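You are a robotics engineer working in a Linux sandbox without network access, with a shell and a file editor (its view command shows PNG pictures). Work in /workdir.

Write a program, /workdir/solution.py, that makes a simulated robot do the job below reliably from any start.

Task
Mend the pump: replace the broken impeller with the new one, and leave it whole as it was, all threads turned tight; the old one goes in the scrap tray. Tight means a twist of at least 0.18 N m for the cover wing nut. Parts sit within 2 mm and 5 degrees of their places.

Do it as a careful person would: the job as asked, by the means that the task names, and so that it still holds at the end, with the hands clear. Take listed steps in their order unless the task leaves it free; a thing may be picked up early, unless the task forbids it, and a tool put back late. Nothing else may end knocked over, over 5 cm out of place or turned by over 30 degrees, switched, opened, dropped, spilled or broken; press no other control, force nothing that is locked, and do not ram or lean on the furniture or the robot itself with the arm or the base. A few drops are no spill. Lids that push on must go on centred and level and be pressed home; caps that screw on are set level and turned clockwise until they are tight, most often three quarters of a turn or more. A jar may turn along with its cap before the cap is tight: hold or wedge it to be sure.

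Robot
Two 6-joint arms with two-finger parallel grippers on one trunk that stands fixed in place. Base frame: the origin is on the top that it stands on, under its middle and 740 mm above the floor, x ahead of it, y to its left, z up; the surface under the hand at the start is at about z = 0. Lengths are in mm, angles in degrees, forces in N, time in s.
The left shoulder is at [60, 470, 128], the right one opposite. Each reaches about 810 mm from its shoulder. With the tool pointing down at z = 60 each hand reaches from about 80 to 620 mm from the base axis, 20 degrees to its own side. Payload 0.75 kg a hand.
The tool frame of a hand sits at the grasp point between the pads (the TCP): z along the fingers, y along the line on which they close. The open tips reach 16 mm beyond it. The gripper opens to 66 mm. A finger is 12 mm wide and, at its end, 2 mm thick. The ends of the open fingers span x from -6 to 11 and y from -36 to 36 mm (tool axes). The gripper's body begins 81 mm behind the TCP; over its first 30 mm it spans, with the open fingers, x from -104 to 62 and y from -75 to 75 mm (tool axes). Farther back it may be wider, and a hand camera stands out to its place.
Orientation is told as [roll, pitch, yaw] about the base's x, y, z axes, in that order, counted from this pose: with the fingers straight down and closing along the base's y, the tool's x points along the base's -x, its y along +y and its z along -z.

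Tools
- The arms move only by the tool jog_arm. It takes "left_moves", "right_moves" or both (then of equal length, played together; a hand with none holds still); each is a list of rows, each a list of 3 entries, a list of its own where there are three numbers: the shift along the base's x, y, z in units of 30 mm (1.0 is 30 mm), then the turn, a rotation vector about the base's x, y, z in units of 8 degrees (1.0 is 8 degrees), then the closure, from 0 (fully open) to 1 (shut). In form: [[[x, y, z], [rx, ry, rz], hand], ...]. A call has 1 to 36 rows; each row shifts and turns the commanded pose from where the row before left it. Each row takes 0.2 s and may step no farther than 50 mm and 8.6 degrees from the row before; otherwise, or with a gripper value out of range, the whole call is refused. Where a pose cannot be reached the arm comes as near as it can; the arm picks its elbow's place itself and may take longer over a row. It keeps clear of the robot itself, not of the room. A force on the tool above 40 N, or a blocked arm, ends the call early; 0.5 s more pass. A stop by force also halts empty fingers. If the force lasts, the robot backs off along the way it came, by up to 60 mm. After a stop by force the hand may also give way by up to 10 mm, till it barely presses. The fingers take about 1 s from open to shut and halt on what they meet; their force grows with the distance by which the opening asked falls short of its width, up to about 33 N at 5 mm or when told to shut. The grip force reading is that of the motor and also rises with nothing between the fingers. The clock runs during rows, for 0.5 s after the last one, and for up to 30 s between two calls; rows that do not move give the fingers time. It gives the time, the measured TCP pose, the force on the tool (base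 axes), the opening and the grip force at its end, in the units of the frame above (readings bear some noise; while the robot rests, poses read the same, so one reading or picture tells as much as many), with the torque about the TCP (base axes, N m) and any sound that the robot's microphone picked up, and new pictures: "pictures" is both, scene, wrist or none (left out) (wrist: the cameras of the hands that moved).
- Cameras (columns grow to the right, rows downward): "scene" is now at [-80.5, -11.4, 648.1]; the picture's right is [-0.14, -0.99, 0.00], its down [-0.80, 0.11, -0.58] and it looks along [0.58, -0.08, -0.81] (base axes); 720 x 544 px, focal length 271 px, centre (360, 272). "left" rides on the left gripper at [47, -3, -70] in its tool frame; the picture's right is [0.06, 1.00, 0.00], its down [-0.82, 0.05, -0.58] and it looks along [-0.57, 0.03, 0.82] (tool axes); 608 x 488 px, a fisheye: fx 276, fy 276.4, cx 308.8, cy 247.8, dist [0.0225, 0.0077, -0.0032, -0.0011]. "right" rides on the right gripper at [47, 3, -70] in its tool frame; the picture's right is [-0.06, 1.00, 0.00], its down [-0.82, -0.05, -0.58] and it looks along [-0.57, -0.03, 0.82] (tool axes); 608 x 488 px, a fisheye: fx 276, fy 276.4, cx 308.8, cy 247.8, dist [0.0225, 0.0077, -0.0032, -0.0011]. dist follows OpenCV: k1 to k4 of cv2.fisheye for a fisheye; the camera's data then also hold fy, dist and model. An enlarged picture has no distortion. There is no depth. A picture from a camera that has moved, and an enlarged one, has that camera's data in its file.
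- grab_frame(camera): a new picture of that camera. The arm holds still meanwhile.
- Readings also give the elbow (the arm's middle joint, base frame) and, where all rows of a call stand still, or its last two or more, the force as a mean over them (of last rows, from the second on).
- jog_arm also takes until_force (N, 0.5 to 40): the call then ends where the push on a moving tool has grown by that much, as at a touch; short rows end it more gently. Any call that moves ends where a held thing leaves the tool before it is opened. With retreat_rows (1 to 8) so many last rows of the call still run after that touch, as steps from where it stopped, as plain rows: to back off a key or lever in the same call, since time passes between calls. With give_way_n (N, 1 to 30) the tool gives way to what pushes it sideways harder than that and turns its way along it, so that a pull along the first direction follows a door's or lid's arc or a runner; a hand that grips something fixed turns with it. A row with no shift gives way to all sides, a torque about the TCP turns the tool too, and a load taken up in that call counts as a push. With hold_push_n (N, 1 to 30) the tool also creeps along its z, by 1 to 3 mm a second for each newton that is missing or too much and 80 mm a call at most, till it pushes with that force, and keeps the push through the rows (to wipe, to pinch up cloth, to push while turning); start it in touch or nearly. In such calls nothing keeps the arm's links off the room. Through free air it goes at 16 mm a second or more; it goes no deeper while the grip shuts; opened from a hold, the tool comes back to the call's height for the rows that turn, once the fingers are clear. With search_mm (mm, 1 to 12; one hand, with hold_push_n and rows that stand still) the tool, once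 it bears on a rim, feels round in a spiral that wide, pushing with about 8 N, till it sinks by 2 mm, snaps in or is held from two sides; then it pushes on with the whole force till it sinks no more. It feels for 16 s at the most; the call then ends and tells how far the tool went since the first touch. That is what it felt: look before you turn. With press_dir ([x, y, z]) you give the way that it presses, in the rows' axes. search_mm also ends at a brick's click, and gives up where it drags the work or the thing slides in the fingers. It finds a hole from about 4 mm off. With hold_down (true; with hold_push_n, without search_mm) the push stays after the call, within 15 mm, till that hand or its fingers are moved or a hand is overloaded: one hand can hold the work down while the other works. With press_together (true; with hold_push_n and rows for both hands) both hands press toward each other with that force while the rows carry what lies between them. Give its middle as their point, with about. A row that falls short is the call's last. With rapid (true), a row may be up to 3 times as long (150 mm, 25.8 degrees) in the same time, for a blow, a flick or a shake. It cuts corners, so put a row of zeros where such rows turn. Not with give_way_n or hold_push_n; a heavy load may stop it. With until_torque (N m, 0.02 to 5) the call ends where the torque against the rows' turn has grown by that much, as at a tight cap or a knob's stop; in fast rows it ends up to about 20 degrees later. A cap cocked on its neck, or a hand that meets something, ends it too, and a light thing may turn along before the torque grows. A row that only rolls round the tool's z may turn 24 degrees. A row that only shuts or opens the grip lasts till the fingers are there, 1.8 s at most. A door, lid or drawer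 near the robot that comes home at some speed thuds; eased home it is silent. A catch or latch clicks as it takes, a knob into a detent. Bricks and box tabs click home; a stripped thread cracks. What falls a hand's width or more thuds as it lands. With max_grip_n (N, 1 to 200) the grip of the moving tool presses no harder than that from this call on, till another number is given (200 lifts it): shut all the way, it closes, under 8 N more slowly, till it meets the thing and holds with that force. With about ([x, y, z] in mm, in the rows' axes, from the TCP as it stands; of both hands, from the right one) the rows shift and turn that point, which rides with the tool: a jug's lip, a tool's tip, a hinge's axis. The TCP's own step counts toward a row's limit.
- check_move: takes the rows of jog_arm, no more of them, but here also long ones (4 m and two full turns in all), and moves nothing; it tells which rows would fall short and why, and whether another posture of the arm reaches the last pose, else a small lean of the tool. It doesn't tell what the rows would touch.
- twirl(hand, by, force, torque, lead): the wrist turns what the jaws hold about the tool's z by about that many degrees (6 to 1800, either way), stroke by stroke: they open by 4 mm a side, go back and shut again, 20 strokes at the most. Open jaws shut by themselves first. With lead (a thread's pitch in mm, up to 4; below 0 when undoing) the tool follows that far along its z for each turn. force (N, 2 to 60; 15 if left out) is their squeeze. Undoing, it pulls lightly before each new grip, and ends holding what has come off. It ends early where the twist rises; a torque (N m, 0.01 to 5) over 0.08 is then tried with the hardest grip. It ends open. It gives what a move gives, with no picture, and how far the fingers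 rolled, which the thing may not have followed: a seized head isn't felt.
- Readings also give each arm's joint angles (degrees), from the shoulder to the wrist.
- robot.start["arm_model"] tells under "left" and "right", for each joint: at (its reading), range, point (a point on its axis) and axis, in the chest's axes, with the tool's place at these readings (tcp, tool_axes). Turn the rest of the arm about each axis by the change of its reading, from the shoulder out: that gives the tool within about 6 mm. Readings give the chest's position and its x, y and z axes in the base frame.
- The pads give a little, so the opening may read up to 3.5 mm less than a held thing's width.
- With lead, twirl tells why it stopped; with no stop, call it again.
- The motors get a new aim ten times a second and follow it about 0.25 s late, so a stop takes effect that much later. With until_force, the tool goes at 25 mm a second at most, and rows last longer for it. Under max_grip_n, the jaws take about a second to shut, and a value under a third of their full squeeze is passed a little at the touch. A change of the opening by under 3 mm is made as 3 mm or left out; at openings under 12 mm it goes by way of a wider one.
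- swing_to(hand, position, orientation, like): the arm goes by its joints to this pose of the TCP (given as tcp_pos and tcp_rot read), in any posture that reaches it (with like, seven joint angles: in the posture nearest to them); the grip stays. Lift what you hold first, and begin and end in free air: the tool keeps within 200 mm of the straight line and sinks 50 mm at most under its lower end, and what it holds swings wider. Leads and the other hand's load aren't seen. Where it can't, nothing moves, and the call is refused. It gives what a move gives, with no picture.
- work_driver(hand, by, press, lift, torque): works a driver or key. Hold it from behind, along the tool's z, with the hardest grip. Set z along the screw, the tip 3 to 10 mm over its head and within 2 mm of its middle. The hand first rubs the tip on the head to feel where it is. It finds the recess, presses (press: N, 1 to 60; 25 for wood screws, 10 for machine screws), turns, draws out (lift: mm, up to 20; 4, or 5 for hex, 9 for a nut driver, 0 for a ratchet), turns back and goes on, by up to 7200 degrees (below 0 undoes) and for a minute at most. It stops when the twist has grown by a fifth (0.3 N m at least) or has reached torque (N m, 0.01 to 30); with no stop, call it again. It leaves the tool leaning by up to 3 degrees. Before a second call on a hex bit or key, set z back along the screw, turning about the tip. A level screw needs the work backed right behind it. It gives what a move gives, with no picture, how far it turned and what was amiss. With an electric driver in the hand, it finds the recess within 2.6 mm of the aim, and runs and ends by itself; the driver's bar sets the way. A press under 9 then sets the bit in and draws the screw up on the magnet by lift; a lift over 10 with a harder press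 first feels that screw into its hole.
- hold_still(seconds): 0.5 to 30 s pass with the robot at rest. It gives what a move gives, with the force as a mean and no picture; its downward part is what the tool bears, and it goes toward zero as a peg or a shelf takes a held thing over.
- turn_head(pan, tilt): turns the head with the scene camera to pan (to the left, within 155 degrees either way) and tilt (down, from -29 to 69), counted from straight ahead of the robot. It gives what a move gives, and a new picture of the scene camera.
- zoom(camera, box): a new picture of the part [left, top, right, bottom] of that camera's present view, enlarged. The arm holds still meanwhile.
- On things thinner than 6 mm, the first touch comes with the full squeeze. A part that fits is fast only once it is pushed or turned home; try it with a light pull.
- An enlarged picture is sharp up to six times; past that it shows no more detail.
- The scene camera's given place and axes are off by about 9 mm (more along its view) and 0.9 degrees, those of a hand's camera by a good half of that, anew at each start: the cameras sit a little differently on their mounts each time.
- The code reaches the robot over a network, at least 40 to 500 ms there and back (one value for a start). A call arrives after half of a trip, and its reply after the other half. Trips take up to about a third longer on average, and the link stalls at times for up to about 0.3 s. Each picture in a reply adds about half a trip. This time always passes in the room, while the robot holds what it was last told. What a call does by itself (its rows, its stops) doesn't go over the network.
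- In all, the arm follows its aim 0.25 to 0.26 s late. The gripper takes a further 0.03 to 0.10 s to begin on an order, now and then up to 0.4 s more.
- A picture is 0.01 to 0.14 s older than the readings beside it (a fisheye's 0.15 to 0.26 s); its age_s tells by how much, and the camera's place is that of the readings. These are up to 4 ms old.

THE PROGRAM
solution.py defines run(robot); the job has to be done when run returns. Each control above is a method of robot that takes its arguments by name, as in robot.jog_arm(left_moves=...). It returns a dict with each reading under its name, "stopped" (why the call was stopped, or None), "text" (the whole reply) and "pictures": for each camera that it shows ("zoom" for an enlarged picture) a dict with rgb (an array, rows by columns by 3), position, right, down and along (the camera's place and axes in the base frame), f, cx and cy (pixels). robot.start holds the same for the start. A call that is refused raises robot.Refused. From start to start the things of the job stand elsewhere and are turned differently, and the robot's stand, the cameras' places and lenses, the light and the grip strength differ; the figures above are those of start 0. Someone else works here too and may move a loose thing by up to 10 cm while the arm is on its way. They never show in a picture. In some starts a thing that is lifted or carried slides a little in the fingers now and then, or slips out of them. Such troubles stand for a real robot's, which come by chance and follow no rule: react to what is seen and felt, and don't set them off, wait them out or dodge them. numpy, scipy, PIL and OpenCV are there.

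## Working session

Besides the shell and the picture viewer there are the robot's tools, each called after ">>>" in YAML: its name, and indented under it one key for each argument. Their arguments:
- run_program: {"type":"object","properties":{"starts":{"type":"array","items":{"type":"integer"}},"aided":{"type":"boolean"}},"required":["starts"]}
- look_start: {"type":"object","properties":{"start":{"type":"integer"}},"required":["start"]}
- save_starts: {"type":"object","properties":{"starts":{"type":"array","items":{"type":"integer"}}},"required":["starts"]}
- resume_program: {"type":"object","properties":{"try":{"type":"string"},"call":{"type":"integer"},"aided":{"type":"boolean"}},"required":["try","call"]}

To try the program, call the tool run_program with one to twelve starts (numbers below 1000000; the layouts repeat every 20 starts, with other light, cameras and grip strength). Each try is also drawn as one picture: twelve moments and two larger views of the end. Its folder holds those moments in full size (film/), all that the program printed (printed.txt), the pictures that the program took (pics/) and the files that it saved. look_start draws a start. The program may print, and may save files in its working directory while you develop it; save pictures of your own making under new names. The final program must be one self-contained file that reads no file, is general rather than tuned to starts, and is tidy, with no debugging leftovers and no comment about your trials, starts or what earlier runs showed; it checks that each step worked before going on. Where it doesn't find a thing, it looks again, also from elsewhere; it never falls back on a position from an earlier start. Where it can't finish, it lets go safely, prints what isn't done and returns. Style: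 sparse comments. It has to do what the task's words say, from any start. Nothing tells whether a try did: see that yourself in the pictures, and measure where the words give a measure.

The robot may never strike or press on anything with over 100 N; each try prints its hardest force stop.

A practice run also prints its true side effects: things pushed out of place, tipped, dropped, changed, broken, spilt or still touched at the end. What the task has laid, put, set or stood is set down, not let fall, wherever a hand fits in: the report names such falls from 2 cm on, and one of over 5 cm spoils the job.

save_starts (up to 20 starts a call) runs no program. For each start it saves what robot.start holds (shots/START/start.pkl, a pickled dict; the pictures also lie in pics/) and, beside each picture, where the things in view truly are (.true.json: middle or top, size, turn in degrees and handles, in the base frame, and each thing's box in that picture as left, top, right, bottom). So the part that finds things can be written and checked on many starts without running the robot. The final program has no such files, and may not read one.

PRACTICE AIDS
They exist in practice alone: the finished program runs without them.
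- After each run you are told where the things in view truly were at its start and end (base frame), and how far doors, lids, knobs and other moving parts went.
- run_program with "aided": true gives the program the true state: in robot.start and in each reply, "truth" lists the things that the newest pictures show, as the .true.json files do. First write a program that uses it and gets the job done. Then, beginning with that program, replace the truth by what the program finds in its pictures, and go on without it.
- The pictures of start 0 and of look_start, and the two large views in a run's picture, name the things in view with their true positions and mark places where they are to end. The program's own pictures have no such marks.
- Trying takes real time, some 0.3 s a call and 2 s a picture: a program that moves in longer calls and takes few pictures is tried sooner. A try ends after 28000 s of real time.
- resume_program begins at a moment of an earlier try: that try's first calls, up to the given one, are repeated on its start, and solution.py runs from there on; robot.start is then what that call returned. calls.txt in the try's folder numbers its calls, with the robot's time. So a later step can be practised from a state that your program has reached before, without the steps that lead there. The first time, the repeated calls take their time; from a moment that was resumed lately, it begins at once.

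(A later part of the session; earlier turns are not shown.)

View /workdir/tmp/a.jpg

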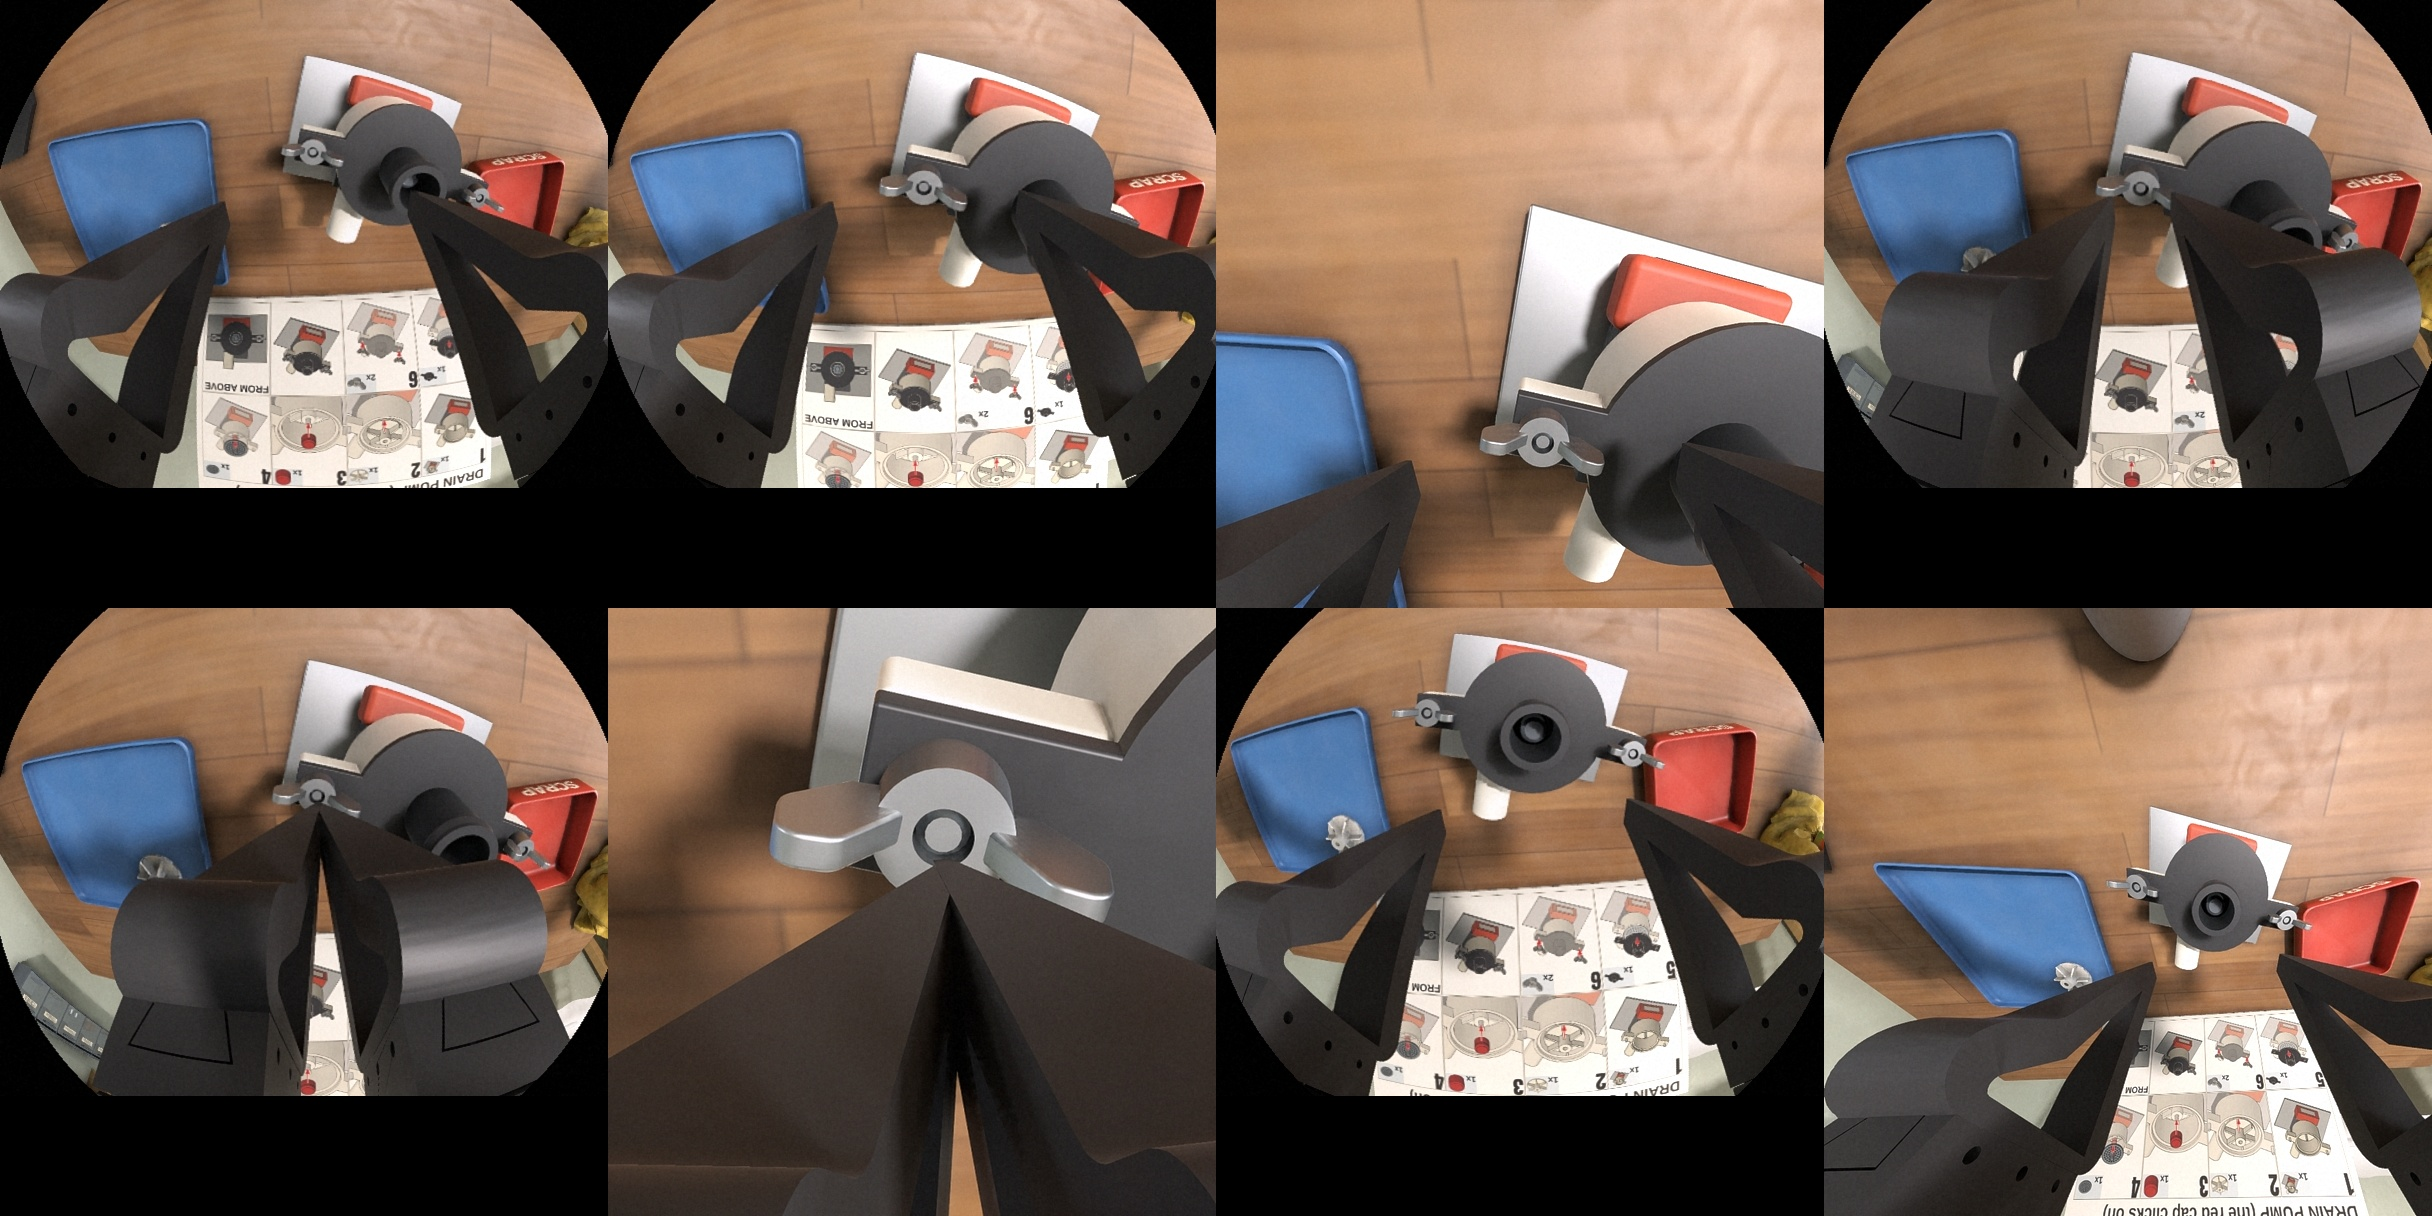

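```bash
cd /workdir; mkdir -p src; cat > src/dev.py <<'E'
import json,glob,pickle,numpy as np,cv2,os
def loadpic(path):
    d=json.load(open(path[:-4]+'.json'))
    for k in ('position','right','down','along','dist'):
        if k in d: d[k]=np.array(d[k],float)
    d['rgb']=cv2.imread(path)[:,:,::-1].copy()
    return d
def sheet(ims,out,cols=3,size=None):
    if size: ims=[cv2.resize(i,(int(i.shape[1]*size/max(i.shape[:2])),int(i.shape[0]*size/max(i.shape[:2]))),interpolation=cv2.INTER_AREA) for i in ims]
    h=max(i.shape[0] for i in ims); w=max(i.shape[1] for i in ims)
    I=[cv2.copyMakeBorder(i,0,h-i.shape[0],0,w-i.shape[1],0) for i in ims]
    while len(I)%cols: I.append(I[0]*0)
    cv2.imwrite(out,np.vstack([np.hstack(I[k:k+cols]) for k in range(0,len(I),cols)]))
E
cat > solution.py <<'E'
import numpy as np, pickle
from scipy.spatial.transform import Rotation as Rot
R0=np.diag([-1.,1,-1])
def run(robot):
    s=robot.start
    last=[s]; log=[]
    cmd={h:[np.array(s[h+'_tcp_pos']),Rot.from_euler('xyz',s[h+'_tcp_rot'],degrees=True)] for h in ('left','right')}
    def goto(hand,p,e,g=0,**k):
        d=np.array(p)-cmd[hand][0]; R=Rot.from_euler('xyz',e,degrees=True)
        rv=(R*cmd[hand][1].inv()).as_rotvec(degrees=True)
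        n=int(max(np.linalg.norm(d)/25,np.linalg.norm(rv)/8))+1
        rows=[[list(d/30/n),list(rv/8/n),g]]*n+[[[0,0,0],[0,0,0],g]]*3
        k.setdefault('pictures','none')
        r=robot.jog_arm(**{hand+'_moves':rows},**k); last[0]=r
        cmd[hand]=[np.array(p,float),R]
        log.append((hand,p,e,{a:b for a,b in r.items()}))
        return r
    T={t['name']:t for t in s['truth'] if 'centre' in t}
    c=np.array(T['pump cover']['centre']); c[2]=0
    rng=np.random.default_rng(1)
    goto('left',[280,330,260],[0,0,0])
    for hand,sg in (('right',-1),('left',1)):
        for i in range(16):
            p=c+[rng.uniform(-20,60),sg*rng.uniform(0,90),rng.uniform(185,240)]
            e=[rng.uniform(-12,12),rng.uniform(-12,12),rng.uniform(-70,70)-sg*20]
            if i<3: e=[0,0,-sg*60*i]; p=c+[0,sg*10,185]
            r=goto(hand,p,e,pictures='wrist')
            print(hand,np.round(p),np.round(e),r[hand+'_tcp_pos'],r[hand+'_tcp_rot'],r['stopped'])
        goto(hand,[280,sg*330,260],[0,0,0])
    pickle.dump((s,log),open('log.pkl','wb'))
E
```

```text
(no output)
```

>>> run_program:
  starts: [3,11]
  aided: true

```text
start 3: the program ran to its end; ended at 91 s after 35 calls; force stops 0; side effects: none; picture: runs/004_start3/film.png
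truly, at the start (base frame, mm): drain pump middle [276.0, -11.0, 59.0], turned -95.0 degrees; new impeller middle [369.0, -256.0, 16.0], turned -89.0 degrees; lint screen middle [267.0, -10.0, 112.0], turned -95.0 degrees; pump cover middle [267.0, -10.0, 125.0], turned -95.0 degrees; cover wing nut middle [272.0, 49.0, 120.0], turned -95.0 degrees; cover wing nut middle [262.0, -70.0, 120.0], turned -95.0 degrees; scrap tray top [324.0, 196.0, 4.0], turned -95.0 degrees; scrap tray middle [324.0, 196.0, 18.0], turned -95.0 degrees; drain pump leaflet middle [576.0, -41.0, 133.0], turned -94.0 degrees; blue parts tray middle [325.0, -307.0, 8.0], turned -89.0 degrees; yellow t-shirt middle [436.0, 437.0, 34.0], its own corners (two of the hem, then the upper outer ends) [[437.0, 368.0, 2.0], [437.0, 424.0, 1.0], [530.0, 465.0, 1.0], [355.0, 378.0, 5.0]], the middle of its top edge [442.0, 528.0, 2.0], 21% lying open
truly, at the end (base frame, mm): drain pump middle [276.0, -11.0, 59.0], turned -95.0 degrees; new impeller middle [369.0, -256.0, 16.0], turned -89.0 degrees; lint screen middle [267.0, -10.0, 112.0], turned -95.0 degrees; pump cover middle [267.0, -10.0, 125.0], turned -95.0 degrees; cover wing nut middle [272.0, 49.0, 120.0], turned -95.0 degrees; cover wing nut middle [262.0, -70.0, 120.0], turned -95.0 degrees; scrap tray top [324.0, 196.0, 4.0], turned -95.0 degrees; blue parts tray middle [325.0, -307.0, 8.0], turned -89.0 degrees; scrap tray middle [324.0, 196.0, 18.0], turned -95.0 degrees; yellow t-shirt middle [436.0, 437.0, 34.0], its own corners (two of the hem, then the upper outer ends) [[437.0, 368.0, 2.0], [437.0, 424.0, 1.0], [530.0, 465.0, 1.0], [355.0, 378.0, 5.0]], the middle of its top edge [442.0, 528.0, 2.0], 21% lying open
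86.9] [1.0, 0.0, 59.9] None
right [267. -20. 185.] [  0   0 120] [265.8, -22.3, 187.6] [1.8, -0.1, 119.7] None
right [263. -34. 226.] [-5. -0. 87.] [264.3, -31.2, 210.0] [-3.0, 1.6, 87.3] None
right [324. -75. 215.] [-5. -8. 86.] [324.2, -73.5, 204.9] [-3.2, -6.6, 85.7] None
right [288. -20. 219.] [ 7.  3. 78.] [289.9, -22.1, 222.4] [7.7, 2.8, 78.3] None
right [250. -58. 210.] [-11.   3.  69.] [251.5, -56.2, 199.6] [-9.2, 5.1, 69.5] None
right [294. -33. 231.] [ 0.  0. 55.] [292.8, -34.2, 233.5] [1.1, 0.5, 55.9] None
right [259. -84. 223.] [ 7. -7. 62.] [258.7, -81.0, 215.4] [8.0, -5.7, 62.1] None
right [262. -17. 232.] [ 9.  9. 16.] [262.1, -20.6, 234.2] [8.8, 8.9, 15.7] None
right [269. -11. 221.] [  5.   8. -11.] [269.9, -11.4, 225.3] [5.7, 7.4, -10.7] None
right [264. -68. 229.] [11. -8. 18.] [264.9, -65.9, 221.4] [10.7, -7.4, 17.5] None
right [319. -48. 217.] [-11.   4.  79.] [318.0, -49.4, 219.7] [-9.7, 4.3, 78.4] None
right [313. -90. 221.] [ -6.   6. -20.] [314.1, -87.1, 212.5] [-7.5, 6.2, -20.5] None
right [314. -16. 230.] [-8. -3. -6.] [312.9, -33.9, 231.0] [-7.0, -1.3, -9.0] None
right [302. -26. 207.] [-12.  -6.   9.] [301.6, -43.8, 189.7] [-12.4, -3.0, 5.8] None
left [267.   0. 185.] [0 0 0] [267.0, 1.9, 184.0] [-0.2, -0.3, 0.0] None
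left [267.   0. 185.] [  0   0 -60] [265.5, 0.5, 184.5] [-0.9, 0.2, -60.0] None
left [267.   0. 185.] [   0    0 -120] [266.0, 0.4, 184.8] [-1.6, -0.1, -119.8] None
left [303.   2. 206.] [ -2.   4. -26.] [301.0, 0.7, 204.7] [-2.2, 3.8, -26.5] None
left [294.  66. 225.] [ -3.  -1. -39.] [294.5, 61.1, 211.8] [-3.3, 0.3, -38.4] None
left [256.   8. 201.] [-4. -4. -9.] [255.5, 9.2, 201.4] [-4.7, -5.0, -9.2] None
left [325.  60. 229.] [ 6.  2. 38.] [323.1, 57.6, 228.3] [6.5, 1.3, 38.0] None
left [302.  35. 189.] [ -0.  -7. -71.] [304.6, 33.6, 174.5] [-1.4, -5.0, -70.8] None
left [287.  61. 201.] [  6.   1. -69.] [289.7, 56.8, 187.0] [5.1, 1.9, -69.0] None
left [324.  26. 201.] [ 8. -9. 13.] [322.2, 24.6, 201.1] [8.3, -9.3, 11.9] None
left [262.  25. 198.] [ 8. -3. 46.] [264.9, 22.8, 182.3] [9.7, -4.5, 46.2] None
left [297.  52. 214.] [-5. -3. 42.] [296.1, 47.9, 200.1] [-2.8, -3.7, 41.7] None
left [263.  79. 227.] [ -3.   3. -37.] [264.8, 75.2, 215.1] [-3.3, 4.4, -36.3] None
left [278.  35. 186.] [ -0.  11. -50.] [279.0, 36.7, 186.2] [-0.9, 11.2, -49.6] None
left [307.  30. 197.] [ 10. -12. -48.] [308.8, 27.7, 181.3] [9.3, -9.5, -47.7] None
left [327.  14. 232.] [ 3.  7. -2.] [319.0, 17.3, 220.6] [2.7, 1.0, -14.7] None

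start 11: the program ran to its end; ended at 91 s after 35 calls; force stops 0; side effects: none; picture: runs/004_start11/film.png
truly, at the start (base frame, mm): drain pump middle [273.0, 4.0, 59.0], turned -115.0 degrees; new impeller middle [381.0, -225.0, 16.0], turned -90.0 degrees; lint screen middle [264.0, 8.0, 112.0], turned -115.0 degrees; pump cover middle [264.0, 8.0, 125.0], turned -115.0 degrees; cover wing nut middle [290.0, 62.0, 120.0], turned -115.0 degrees; cover wing nut middle [239.0, -46.0, 120.0], turned -115.0 degrees; scrap tray top [325.0, 196.0, 4.0], turned -82.0 degrees; scrap tray middle [325.0, 196.0, 18.0], turned -82.0 degrees; drain pump leaflet middle [563.0, -36.0, 133.0], turned -90.0 degrees; blue parts tray middle [336.0, -275.0, 8.0], turned -90.0 degrees; yellow t-shirt middle [436.0, 437.0, 34.0], its own corners (two of the hem, then the upper outer ends) [[437.0, 368.0, 2.0], [437.0, 424.0, 1.0], [530.0, 465.0, 1.0], [355.0, 378.0, 5.0]], the middle of its top edge [442.0, 528.0, 2.0], 21% lying open
truly, at the end (base frame, mm): drain pump middle [273.0, 4.0, 59.0], turned -115.0 degrees; new impeller middle [381.0, -225.0, 16.0], turned -90.0 degrees; lint screen middle [264.0, 8.0, 112.0], turned -115.0 degrees; pump cover middle [264.0, 8.0, 125.0], turned -115.0 degrees; cover wing nut middle [290.0, 62.0, 120.0], turned -115.0 degrees; cover wing nut middle [239.0, -46.0, 120.0], turned -115.0 degrees; scrap tray top [325.0, 196.0, 4.0], turned -82.0 degrees; blue parts tray middle [336.0, -275.0, 8.0], turned -90.0 degrees; scrap tray middle [325.0, 196.0, 18.0], turned -82.0 degrees; yellow t-shirt middle [436.0, 437.0, 34.0], its own corners (two of the hem, then the upper outer ends) [[437.0, 368.0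, 2.0], [437.0, 424.0, 1.0], [530.0, 465.0, 1.0], [355.0, 378.0, 5.0]], the middle of its top edge [442.0, 528.0, 2.0], 21% lying open
8.6] [1.0, 0.2, 59.8] None
right [264.  -2. 185.] [  0   0 120] [261.9, -4.1, 188.2] [1.8, -0.3, 119.7] None
right [260. -16. 226.] [-5. -0. 87.] [261.3, -14.3, 212.5] [-3.0, 1.3, 87.4] None
right [321. -57. 215.] [-5. -8. 86.] [319.7, -55.9, 205.3] [-3.2, -6.5, 85.6] None
right [285.  -2. 219.] [ 7.  3. 78.] [286.3, -7.4, 224.0] [7.3, 2.3, 78.4] None
right [247. -40. 210.] [-11.   3.  69.] [248.5, -42.5, 201.2] [-9.7, 4.6, 69.9] None
right [291. -15. 231.] [ 0.  0. 55.] [289.7, -21.1, 234.9] [0.7, 0.0, 56.0] None
right [256. -66. 223.] [ 7. -7. 62.] [257.5, -67.3, 215.8] [7.4, -6.2, 62.2] None
right [259.   1. 232.] [ 9.  9. 16.] [261.7, -4.5, 235.9] [8.6, 8.2, 16.1] None
right [266.   7. 221.] [  5.   8. -11.] [269.6, 3.2, 220.6] [4.8, 7.1, -10.6] None
right [261. -50. 229.] [11. -8. 18.] [263.6, -51.4, 223.2] [10.1, -8.0, 17.4] None
right [316. -30. 217.] [-11.   4.  79.] [317.2, -35.1, 221.2] [-10.0, 3.7, 78.8] None
right [310. -72. 221.] [ -6.   6. -20.] [312.1, -72.6, 211.9] [-8.0, 5.7, -19.8] None
right [311.   2. 230.] [-8. -3. -6.] [311.3, -35.0, 229.9] [-6.8, 0.2, -12.0] None
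right [299.  -8. 207.] [-12.  -6.   9.] [300.6, -43.1, 190.6] [-11.9, -2.0, 2.6] None
left [264.  18. 185.] [0 0 0] [265.9, 19.6, 184.5] [-0.2, -0.3, -0.2] None
left [264.  18. 185.] [  0   0 -60] [262.9, 18.5, 185.6] [-0.9, 0.1, -60.0] None
left [264.  18. 185.] [   0    0 -120] [262.6, 19.3, 185.7] [-1.5, -0.2, -119.9] None
left [300.  20. 206.] [ -2.   4. -26.] [298.4, 20.6, 205.6] [-2.1, 3.9, -26.4] None
left [291.  84. 225.] [ -3.  -1. -39.] [291.1, 81.3, 211.8] [-3.4, 0.4, -38.4] None
left [253.  26. 201.] [-4. -4. -9.] [251.7, 29.1, 202.4] [-4.5, -4.8, -9.3] None
left [322.  78. 229.] [ 6.  2. 38.] [321.6, 76.6, 228.5] [6.1, 1.5, 38.1] None
left [299.  53. 189.] [ -0.  -7. -71.] [300.2, 50.9, 174.7] [-1.8, -5.0, -71.2] None
left [284.  79. 201.] [  6.   1. -69.] [287.2, 75.4, 188.1] [5.2, 1.8, -69.5] None
left [321.  44. 201.] [ 8. -9. 13.] [320.1, 43.0, 201.1] [8.3, -9.4, 11.8] None
left [259.  43. 198.] [ 8. -3. 46.] [261.6, 41.0, 182.2] [9.9, -4.5, 46.1] None
left [294.  70. 214.] [-5. -3. 42.] [293.9, 66.8, 200.0] [-2.9, -3.9, 41.6] None
left [260.  97. 227.] [ -3.   3. -37.] [261.8, 93.9, 213.4] [-3.0, 5.0, -36.4] None
left [275.  53. 186.] [ -0.  11. -50.] [276.3, 55.7, 185.8] [-1.1, 11.2, -49.5] None
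left [304.  48. 197.] [ 10. -12. -48.] [305.5, 46.3, 181.1] [9.4, -9.8, -47.9] None
left [324.  32. 232.] [ 3.  7. -2.] [321.9, 32.8, 228.4] [2.2, 5.2, -6.1] None
```

```bash
cd /workdir; cat > src/vis0.py <<'E'
import numpy as np, cv2
from scipy.spatial.transform import Rotation as Rot
from scipy.ndimage import map_coordinates
def pose(p=(0,0,0),R=None):
    T=np.eye(4); T[:3,3]=p
    if R is not None: T[:3,:3]=R
    return T
def rz(a): return Rot.from_euler('z',a,degrees=True).as_matrix()
def inv(T): return pose(-T[:3,:3].T@T[:3,3],T[:3,:3].T)
def app(T,P): return np.asarray(P,float)@T[:3,:3].T+T[:3,3]
class View:
    def __init__(s,pic):
        R=np.stack([pic['right'],pic['down'],pic['along']],1); u,_,v=np.linalg.svd(R)
        s.T=pose(pic['position'],u@v); s.rgb=pic['rgb']
        s.f=np.array([pic['f'],pic.get('fy',pic['f'])]); s.c=np.array([pic['cx'],pic['cy']])-.5
        s.k=np.array(pic['dist']) if pic.get('model')=='fisheye' else None
        s.img=cv2.GaussianBlur(np.sqrt(s.rgb.astype(np.float32)+8)*16,(0,0),.8)
    def proj(s,P):
        if s.k is None: return P[...,:2]/np.maximum(P[...,2:],1e-3)*s.f+s.c
        r=np.hypot(P[...,0],P[...,1])+1e-9; t=np.arctan2(r,P[...,2]); t2=t*t
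        d=t*(1+t2*(s.k[0]+t2*(s.k[1]+t2*(s.k[2]+t2*s.k[3]))))
        return P[...,:2]*(d/r)[...,None]*s.f+s.c
    def ray(s,uv):
        m=(np.asarray(uv,float)-s.c)/s.f
        if s.k is None: d=np.concatenate([m,np.ones(m.shape[:-1]+(1,))],-1); return d/np.linalg.norm(d,axis=-1,keepdims=True)
        d=np.linalg.norm(m,axis=-1)+1e-9; t=d.copy()
        for _ in range(8):
            t2=t*t; t=d/(1+t2*(s.k[0]+t2*(s.k[1]+t2*(s.k[2]+t2*s.k[3]))))
        return np.concatenate([m*(np.sin(t)/d)[...,None],np.cos(t)[...,None]],-1)
class Model:
    def __init__(s): s.P=[];s.D=[];s.tag=[];s.cyl=[];s.box=[];s.sil=[]
    def _add(s,P,D,tag): s.P.append(P);s.D.append(D);s.tag+= [tag]*len(P)
    def circle(s,r,z,x=0,y=0,step=3,tag=''):
        a=np.linspace(0,2*np.pi,max(20,int(2*np.pi*r/step)),endpoint=False)
        s._add(np.c_[x+r*np.cos(a),y+r*np.sin(a),z+0*a],np.c_[-np.sin(a),np.cos(a),0*a],tag)
    def line(s,a,b,step=3,tag=''):
        a=np.array(a,float);b=np.array(b,float);L=np.linalg.norm(b-a);n=max(2,int(L/step))
        s._add(a+np.outer((np.arange(n)+.5)/n,b-a),np.tile((b-a)/L,(n,1)),tag)
    def edges(s,eye):
        P=list(s.P);D=list(s.D);tag=list(s.tag)
        for x,y,r,z0,z1,t in s.sil:
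            d=eye[:2]-[x,y];L=np.linalg.norm(d)
            if L<r*1.05: continue
            n=max(2,int((z1-z0)/3))
            for sg in (1,-1):
                a=np.arctan2(d[1],d[0])+sg*np.arccos(r/L)
                P.append(np.c_[np.full(n,x+r*np.cos(a)),np.full(n,y+r*np.sin(a)),z0+(z1-z0)*(np.arange(n)+.5)/n]);D.append(np.tile([0,0,1.],(n,1)));tag+=[t]*n
        return np.vstack(P),np.vstack(D),np.array(tag)
    def hidden(s,eye,P,eps=.25):
        d=P-eye; h=np.zeros(len(P),bool); d=np.where(np.abs(d)<1e-9,1e-9,d)
        for x,y,r,z0,z1 in s.cyl:
            o=eye[:2]-[x,y];a=(d[:,:2]**2).sum(1);b=d[:,:2]@o;c=o@o-(r-eps)**2;q=b*b-a*c;sq=np.sqrt(np.maximum(q,0))
            ta=(z0+eps-eye[2])/d[:,2];tb=(z1-eps-eye[2])/d[:,2]
            t0=np.maximum((-b-sq)/a,np.minimum(ta,tb));t1=np.minimum((-b+sq)/a,np.maximum(ta,tb))
            h|=(q>0)&(t0<t1)&(t0<1)&(t1>0)
        for lo,hi in s.box:
            ta=(np.array(lo)+eps-eye)/d;tb=(np.array(hi)-eps-eye)/d
            t0=np.minimum(ta,tb).max(1);t1=np.maximum(ta,tb).min(1)
            h|=(t0<t1)&(t0<1)&(t1>0)
        return h
def sample(v,m,T):
    eye=inv(T)[:3,3];P,D,tag=m.edges(eye);k=~m.hidden(eye,P);P,D,tag=P[k],D[k],tag[k]
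    uv=v.proj(app(T,P));t=v.proj(app(T,P+.1*D))-uv;t/=np.linalg.norm(t,axis=1,keepdims=True)+1e-9
    h,w=v.img.shape[:2];k=(uv[:,0]>3)&(uv[:,0]<w-4)&(uv[:,1]>3)&(uv[:,1]<h-4)
    return P[k],uv[k],np.c_[-t[k,1],t[k,0]],tag[k]
def profile(v,uv,n,R):
    o=np.arange(-R-1,R+1.01,.5);t=np.c_[n[:,1],-n[:,0]];acc=0
    for j in (-1,0,1):
        q=(uv[:,None]+o[None,:,None]*n[:,None]+j*t[:,None]).astype(np.float32)
        acc=acc+cv2.remap(v.img,q[...,0],q[...,1],cv2.INTER_LINEAR,borderMode=cv2.BORDER_REPLICATE)/3
    return o[2:-2],np.linalg.norm(acc[:,3:-1]-acc[:,1:-3],axis=2)
def match(v,uv,n,R,thr=4):
    o,g=profile(v,uv,n,R)
    pk=np.zeros_like(g);pk[:,1:-1]=g[:,1:-1]*((g[:,1:-1]>=g[:,:-2])&(g[:,1:-1]>g[:,2:]))
    sc=np.minimum(pk,40)**.5*np.exp(-.5*(o/(R*.6))**2)*(pk>thr);i=np.clip(sc.argmax(1),1,len(o)-2);a=np.arange(len(g))
    y0,y1,y2=g[a,i-1],g[a,i],g[a,i+1]
    return o[i]+.25*np.clip((y0-y2)/np.minimum(y0-2*y1+y2,-1e-6),-2,2),(sc.max(1)>0)*np.minimum(y1/15,1)
def fit(v,m,T,Rs=(12,8,6,4,3,2,2),mask=None):
    for R in Rs:
        P,uv,n,tag=sample(v,m,T)
        if mask is not None:
            k=~mask[uv[:,1].astype(int),uv[:,0].astype(int)];P,uv,n,tag=P[k],uv[k],n[k],tag[k]
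        d,w=match(v,uv,n,R);tg=uv+d[:,None]*n;c=P.mean(0)
        def upd(x): R_=Rot.from_rotvec(x[3:]).as_matrix(); return T@pose(x[:3]+c-R_@c,R_)
        for _ in range(4):
            r=((v.proj(app(T,P))-tg)*n).sum(1)
            J=np.stack([(((v.proj(app(upd(e*1e-4),P))-tg)*n).sum(1)-r)/1e-4 for e in np.eye(6)],1)
            W=w/(1+(r/(R*.25))**2)
            T=upd(-np.linalg.solve(J.T@(J*W[:,None])+np.diag([1e-2]*3+[100]*3),J.T@(W*r)))
    r=((v.proj(app(T,P))-tg)*n).sum(1)
    return T,dict(P=P,tg=tg,n=n,w=w,r=r,tag=tag,good=((np.abs(r)<.8)&(w>0)).mean())
def shift(v,m,T,R,mask=None):
    P,uv,n,tag=sample(v,m,T)
    im=cv2.GaussianBlur(v.img,(0,0),1.5);gx=cv2.Sobel(im,-1,1,0)/8;gy=cv2.Sobel(im,-1,0,1)/8
    o=np.arange(-R,R+1,2);ox,oy=[a.ravel() for a in np.meshgrid(o,o)]
    h,w=im.shape[:2];x=np.clip(uv[:,0,None]+ox+.5,0,w-1).astype(int);y=np.clip(uv[:,1,None]+oy+.5,0,h-1).astype(int)
    a=np.linalg.norm(gx[y,x]*n[:,0,None,None]+gy[y,x]*n[:,1,None,None],axis=2);b=np.linalg.norm(gx[y,x]*n[:,1,None,None]-gy[y,x]*n[:,0,None,None],axis=2)
    sc=(np.clip(a-2*b,0,8)).mean(0);i=sc.argmax();c=uv.mean(0)
    r0,r1=v.ray(c),v.ray(c+[ox[i],oy[i]])
    return pose(R=Rot.from_rotvec(np.cross(r0,r1)).as_matrix())@T
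def draw(v,m,T,k=1):
    im=cv2.resize(v.rgb[:,:,::-1],None,fx=k,fy=k,interpolation=cv2.INTER_CUBIC)
    for p in sample(v,m,T)[1]: cv2.circle(im,tuple((((p+.5)*k-.5)*8).round().astype(int)),7,(0,255,0),-1,cv2.LINE_AA,3)
    return im
E
cat > tmp/g1.py <<'E'
import sys;sys.path.insert(0,'src')
from dev import *;from vis0 import *
G=dict(rc=43,zc=110,zc0=105,rs=16,zs=145,ri=12,ex=70,ey=9,bx=80,by0=-60,by1=60,bz=3,rn=8,zn=120,rh=43,zh=60)
def pump(G):
    g=type('G',(),G);m=Model()
    m.circle(g.rc,g.zc,tag='cover');m.circle(g.rc,g.zc0,tag='cover0');m.circle(g.rs,g.zs,step=2,tag='spout');m.circle(g.ri,g.zs,step=2,tag='bore');m.circle(g.rh,g.zh,tag='hous0')
    m.cyl+=[(0,0,g.rc,g.zh,g.zc),(0,0,g.rs,g.zc,g.zs)];m.sil+=[(0,0,g.rh,g.zh,g.zc0,'hsil')]
    for s in (1,-1):
        for t in (1,-1): m.line((s*43,t*g.ey,g.zc),(s*g.ex,t*g.ey,g.zc),tag='ear')
        m.line((s*g.ex,-g.ey,g.zc),(s*g.ex,g.ey,g.zc),tag='earend')
        m.circle(g.rn,g.zn,s*60,step=2,tag='nut');m.cyl.append((s*60,0,g.rn,110,g.zn))
        m.box+=[((s*60+6,-2,114),(s*60+18,2,130)),((s*60-18,-2,114),(s*60-6,2,130))]
        m.line((s*g.bx,g.by0,g.bz),(s*g.bx,g.by1,g.bz),step=4,tag='bx')
    m.line((-g.bx,g.by0,g.bz),(g.bx,g.by0,g.bz),step=4,tag='by0');m.line((-g.bx,g.by1,g.bz),(g.bx,g.by1,g.bz),step=4,tag='by1')
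    m.box+=[((-70,-9,95),(70,9,110)),((-35,-52,0),(35,45,40)),((8,0,65),(36,78,95))]
    return m
if __name__=='__main__':
    m=pump(G);out=[]
    for p,k in (('runs/002_start0/pics/008_zoom.png',1.3),('runs/003_start0/pics/070_zoom.png',1.5),('runs/003_start0/pics/077_right.png',1.5),('runs/003_start0/pics/067_right.png',1.5)):
        v=View(loadpic(p));T0=pose([209,45,0],rz(-105));T=inv(v.T)@T0
        T=shift(v,m,T,60);T,i=fit(v,m,T);E=T0@inv(T)@inv(v.T)
        print(i['good'],(T0@inv(T))[:3,3]-v.T[:3,3],Rot.from_matrix(E[:3,:3]).as_rotvec(degrees=True))
        out.append(draw(v,m,T,k))
    sheet(out,'tmp/a.jpg',2)
E
python3 tmp/g1.py
```

```text
0.6578947368421053 [-11.37782034  -1.81083357  14.39126128] [-0.72098682 -0.04971799  0.57975646]
0.6188811188811189 [-1.94787587 -2.16973865  0.17890795] [ 0.23756352 -1.16501414  0.479907  ]
0.7314285714285714 [-2.72275982 -1.46089198  0.14931188] [ 0.07810269 -1.14970112 -0.42859194]
0.6617647058823529 [-1.73400652 -1.48585805  0.42067454] [ 0.03935661 -1.11713446  0.1778175 ]
```

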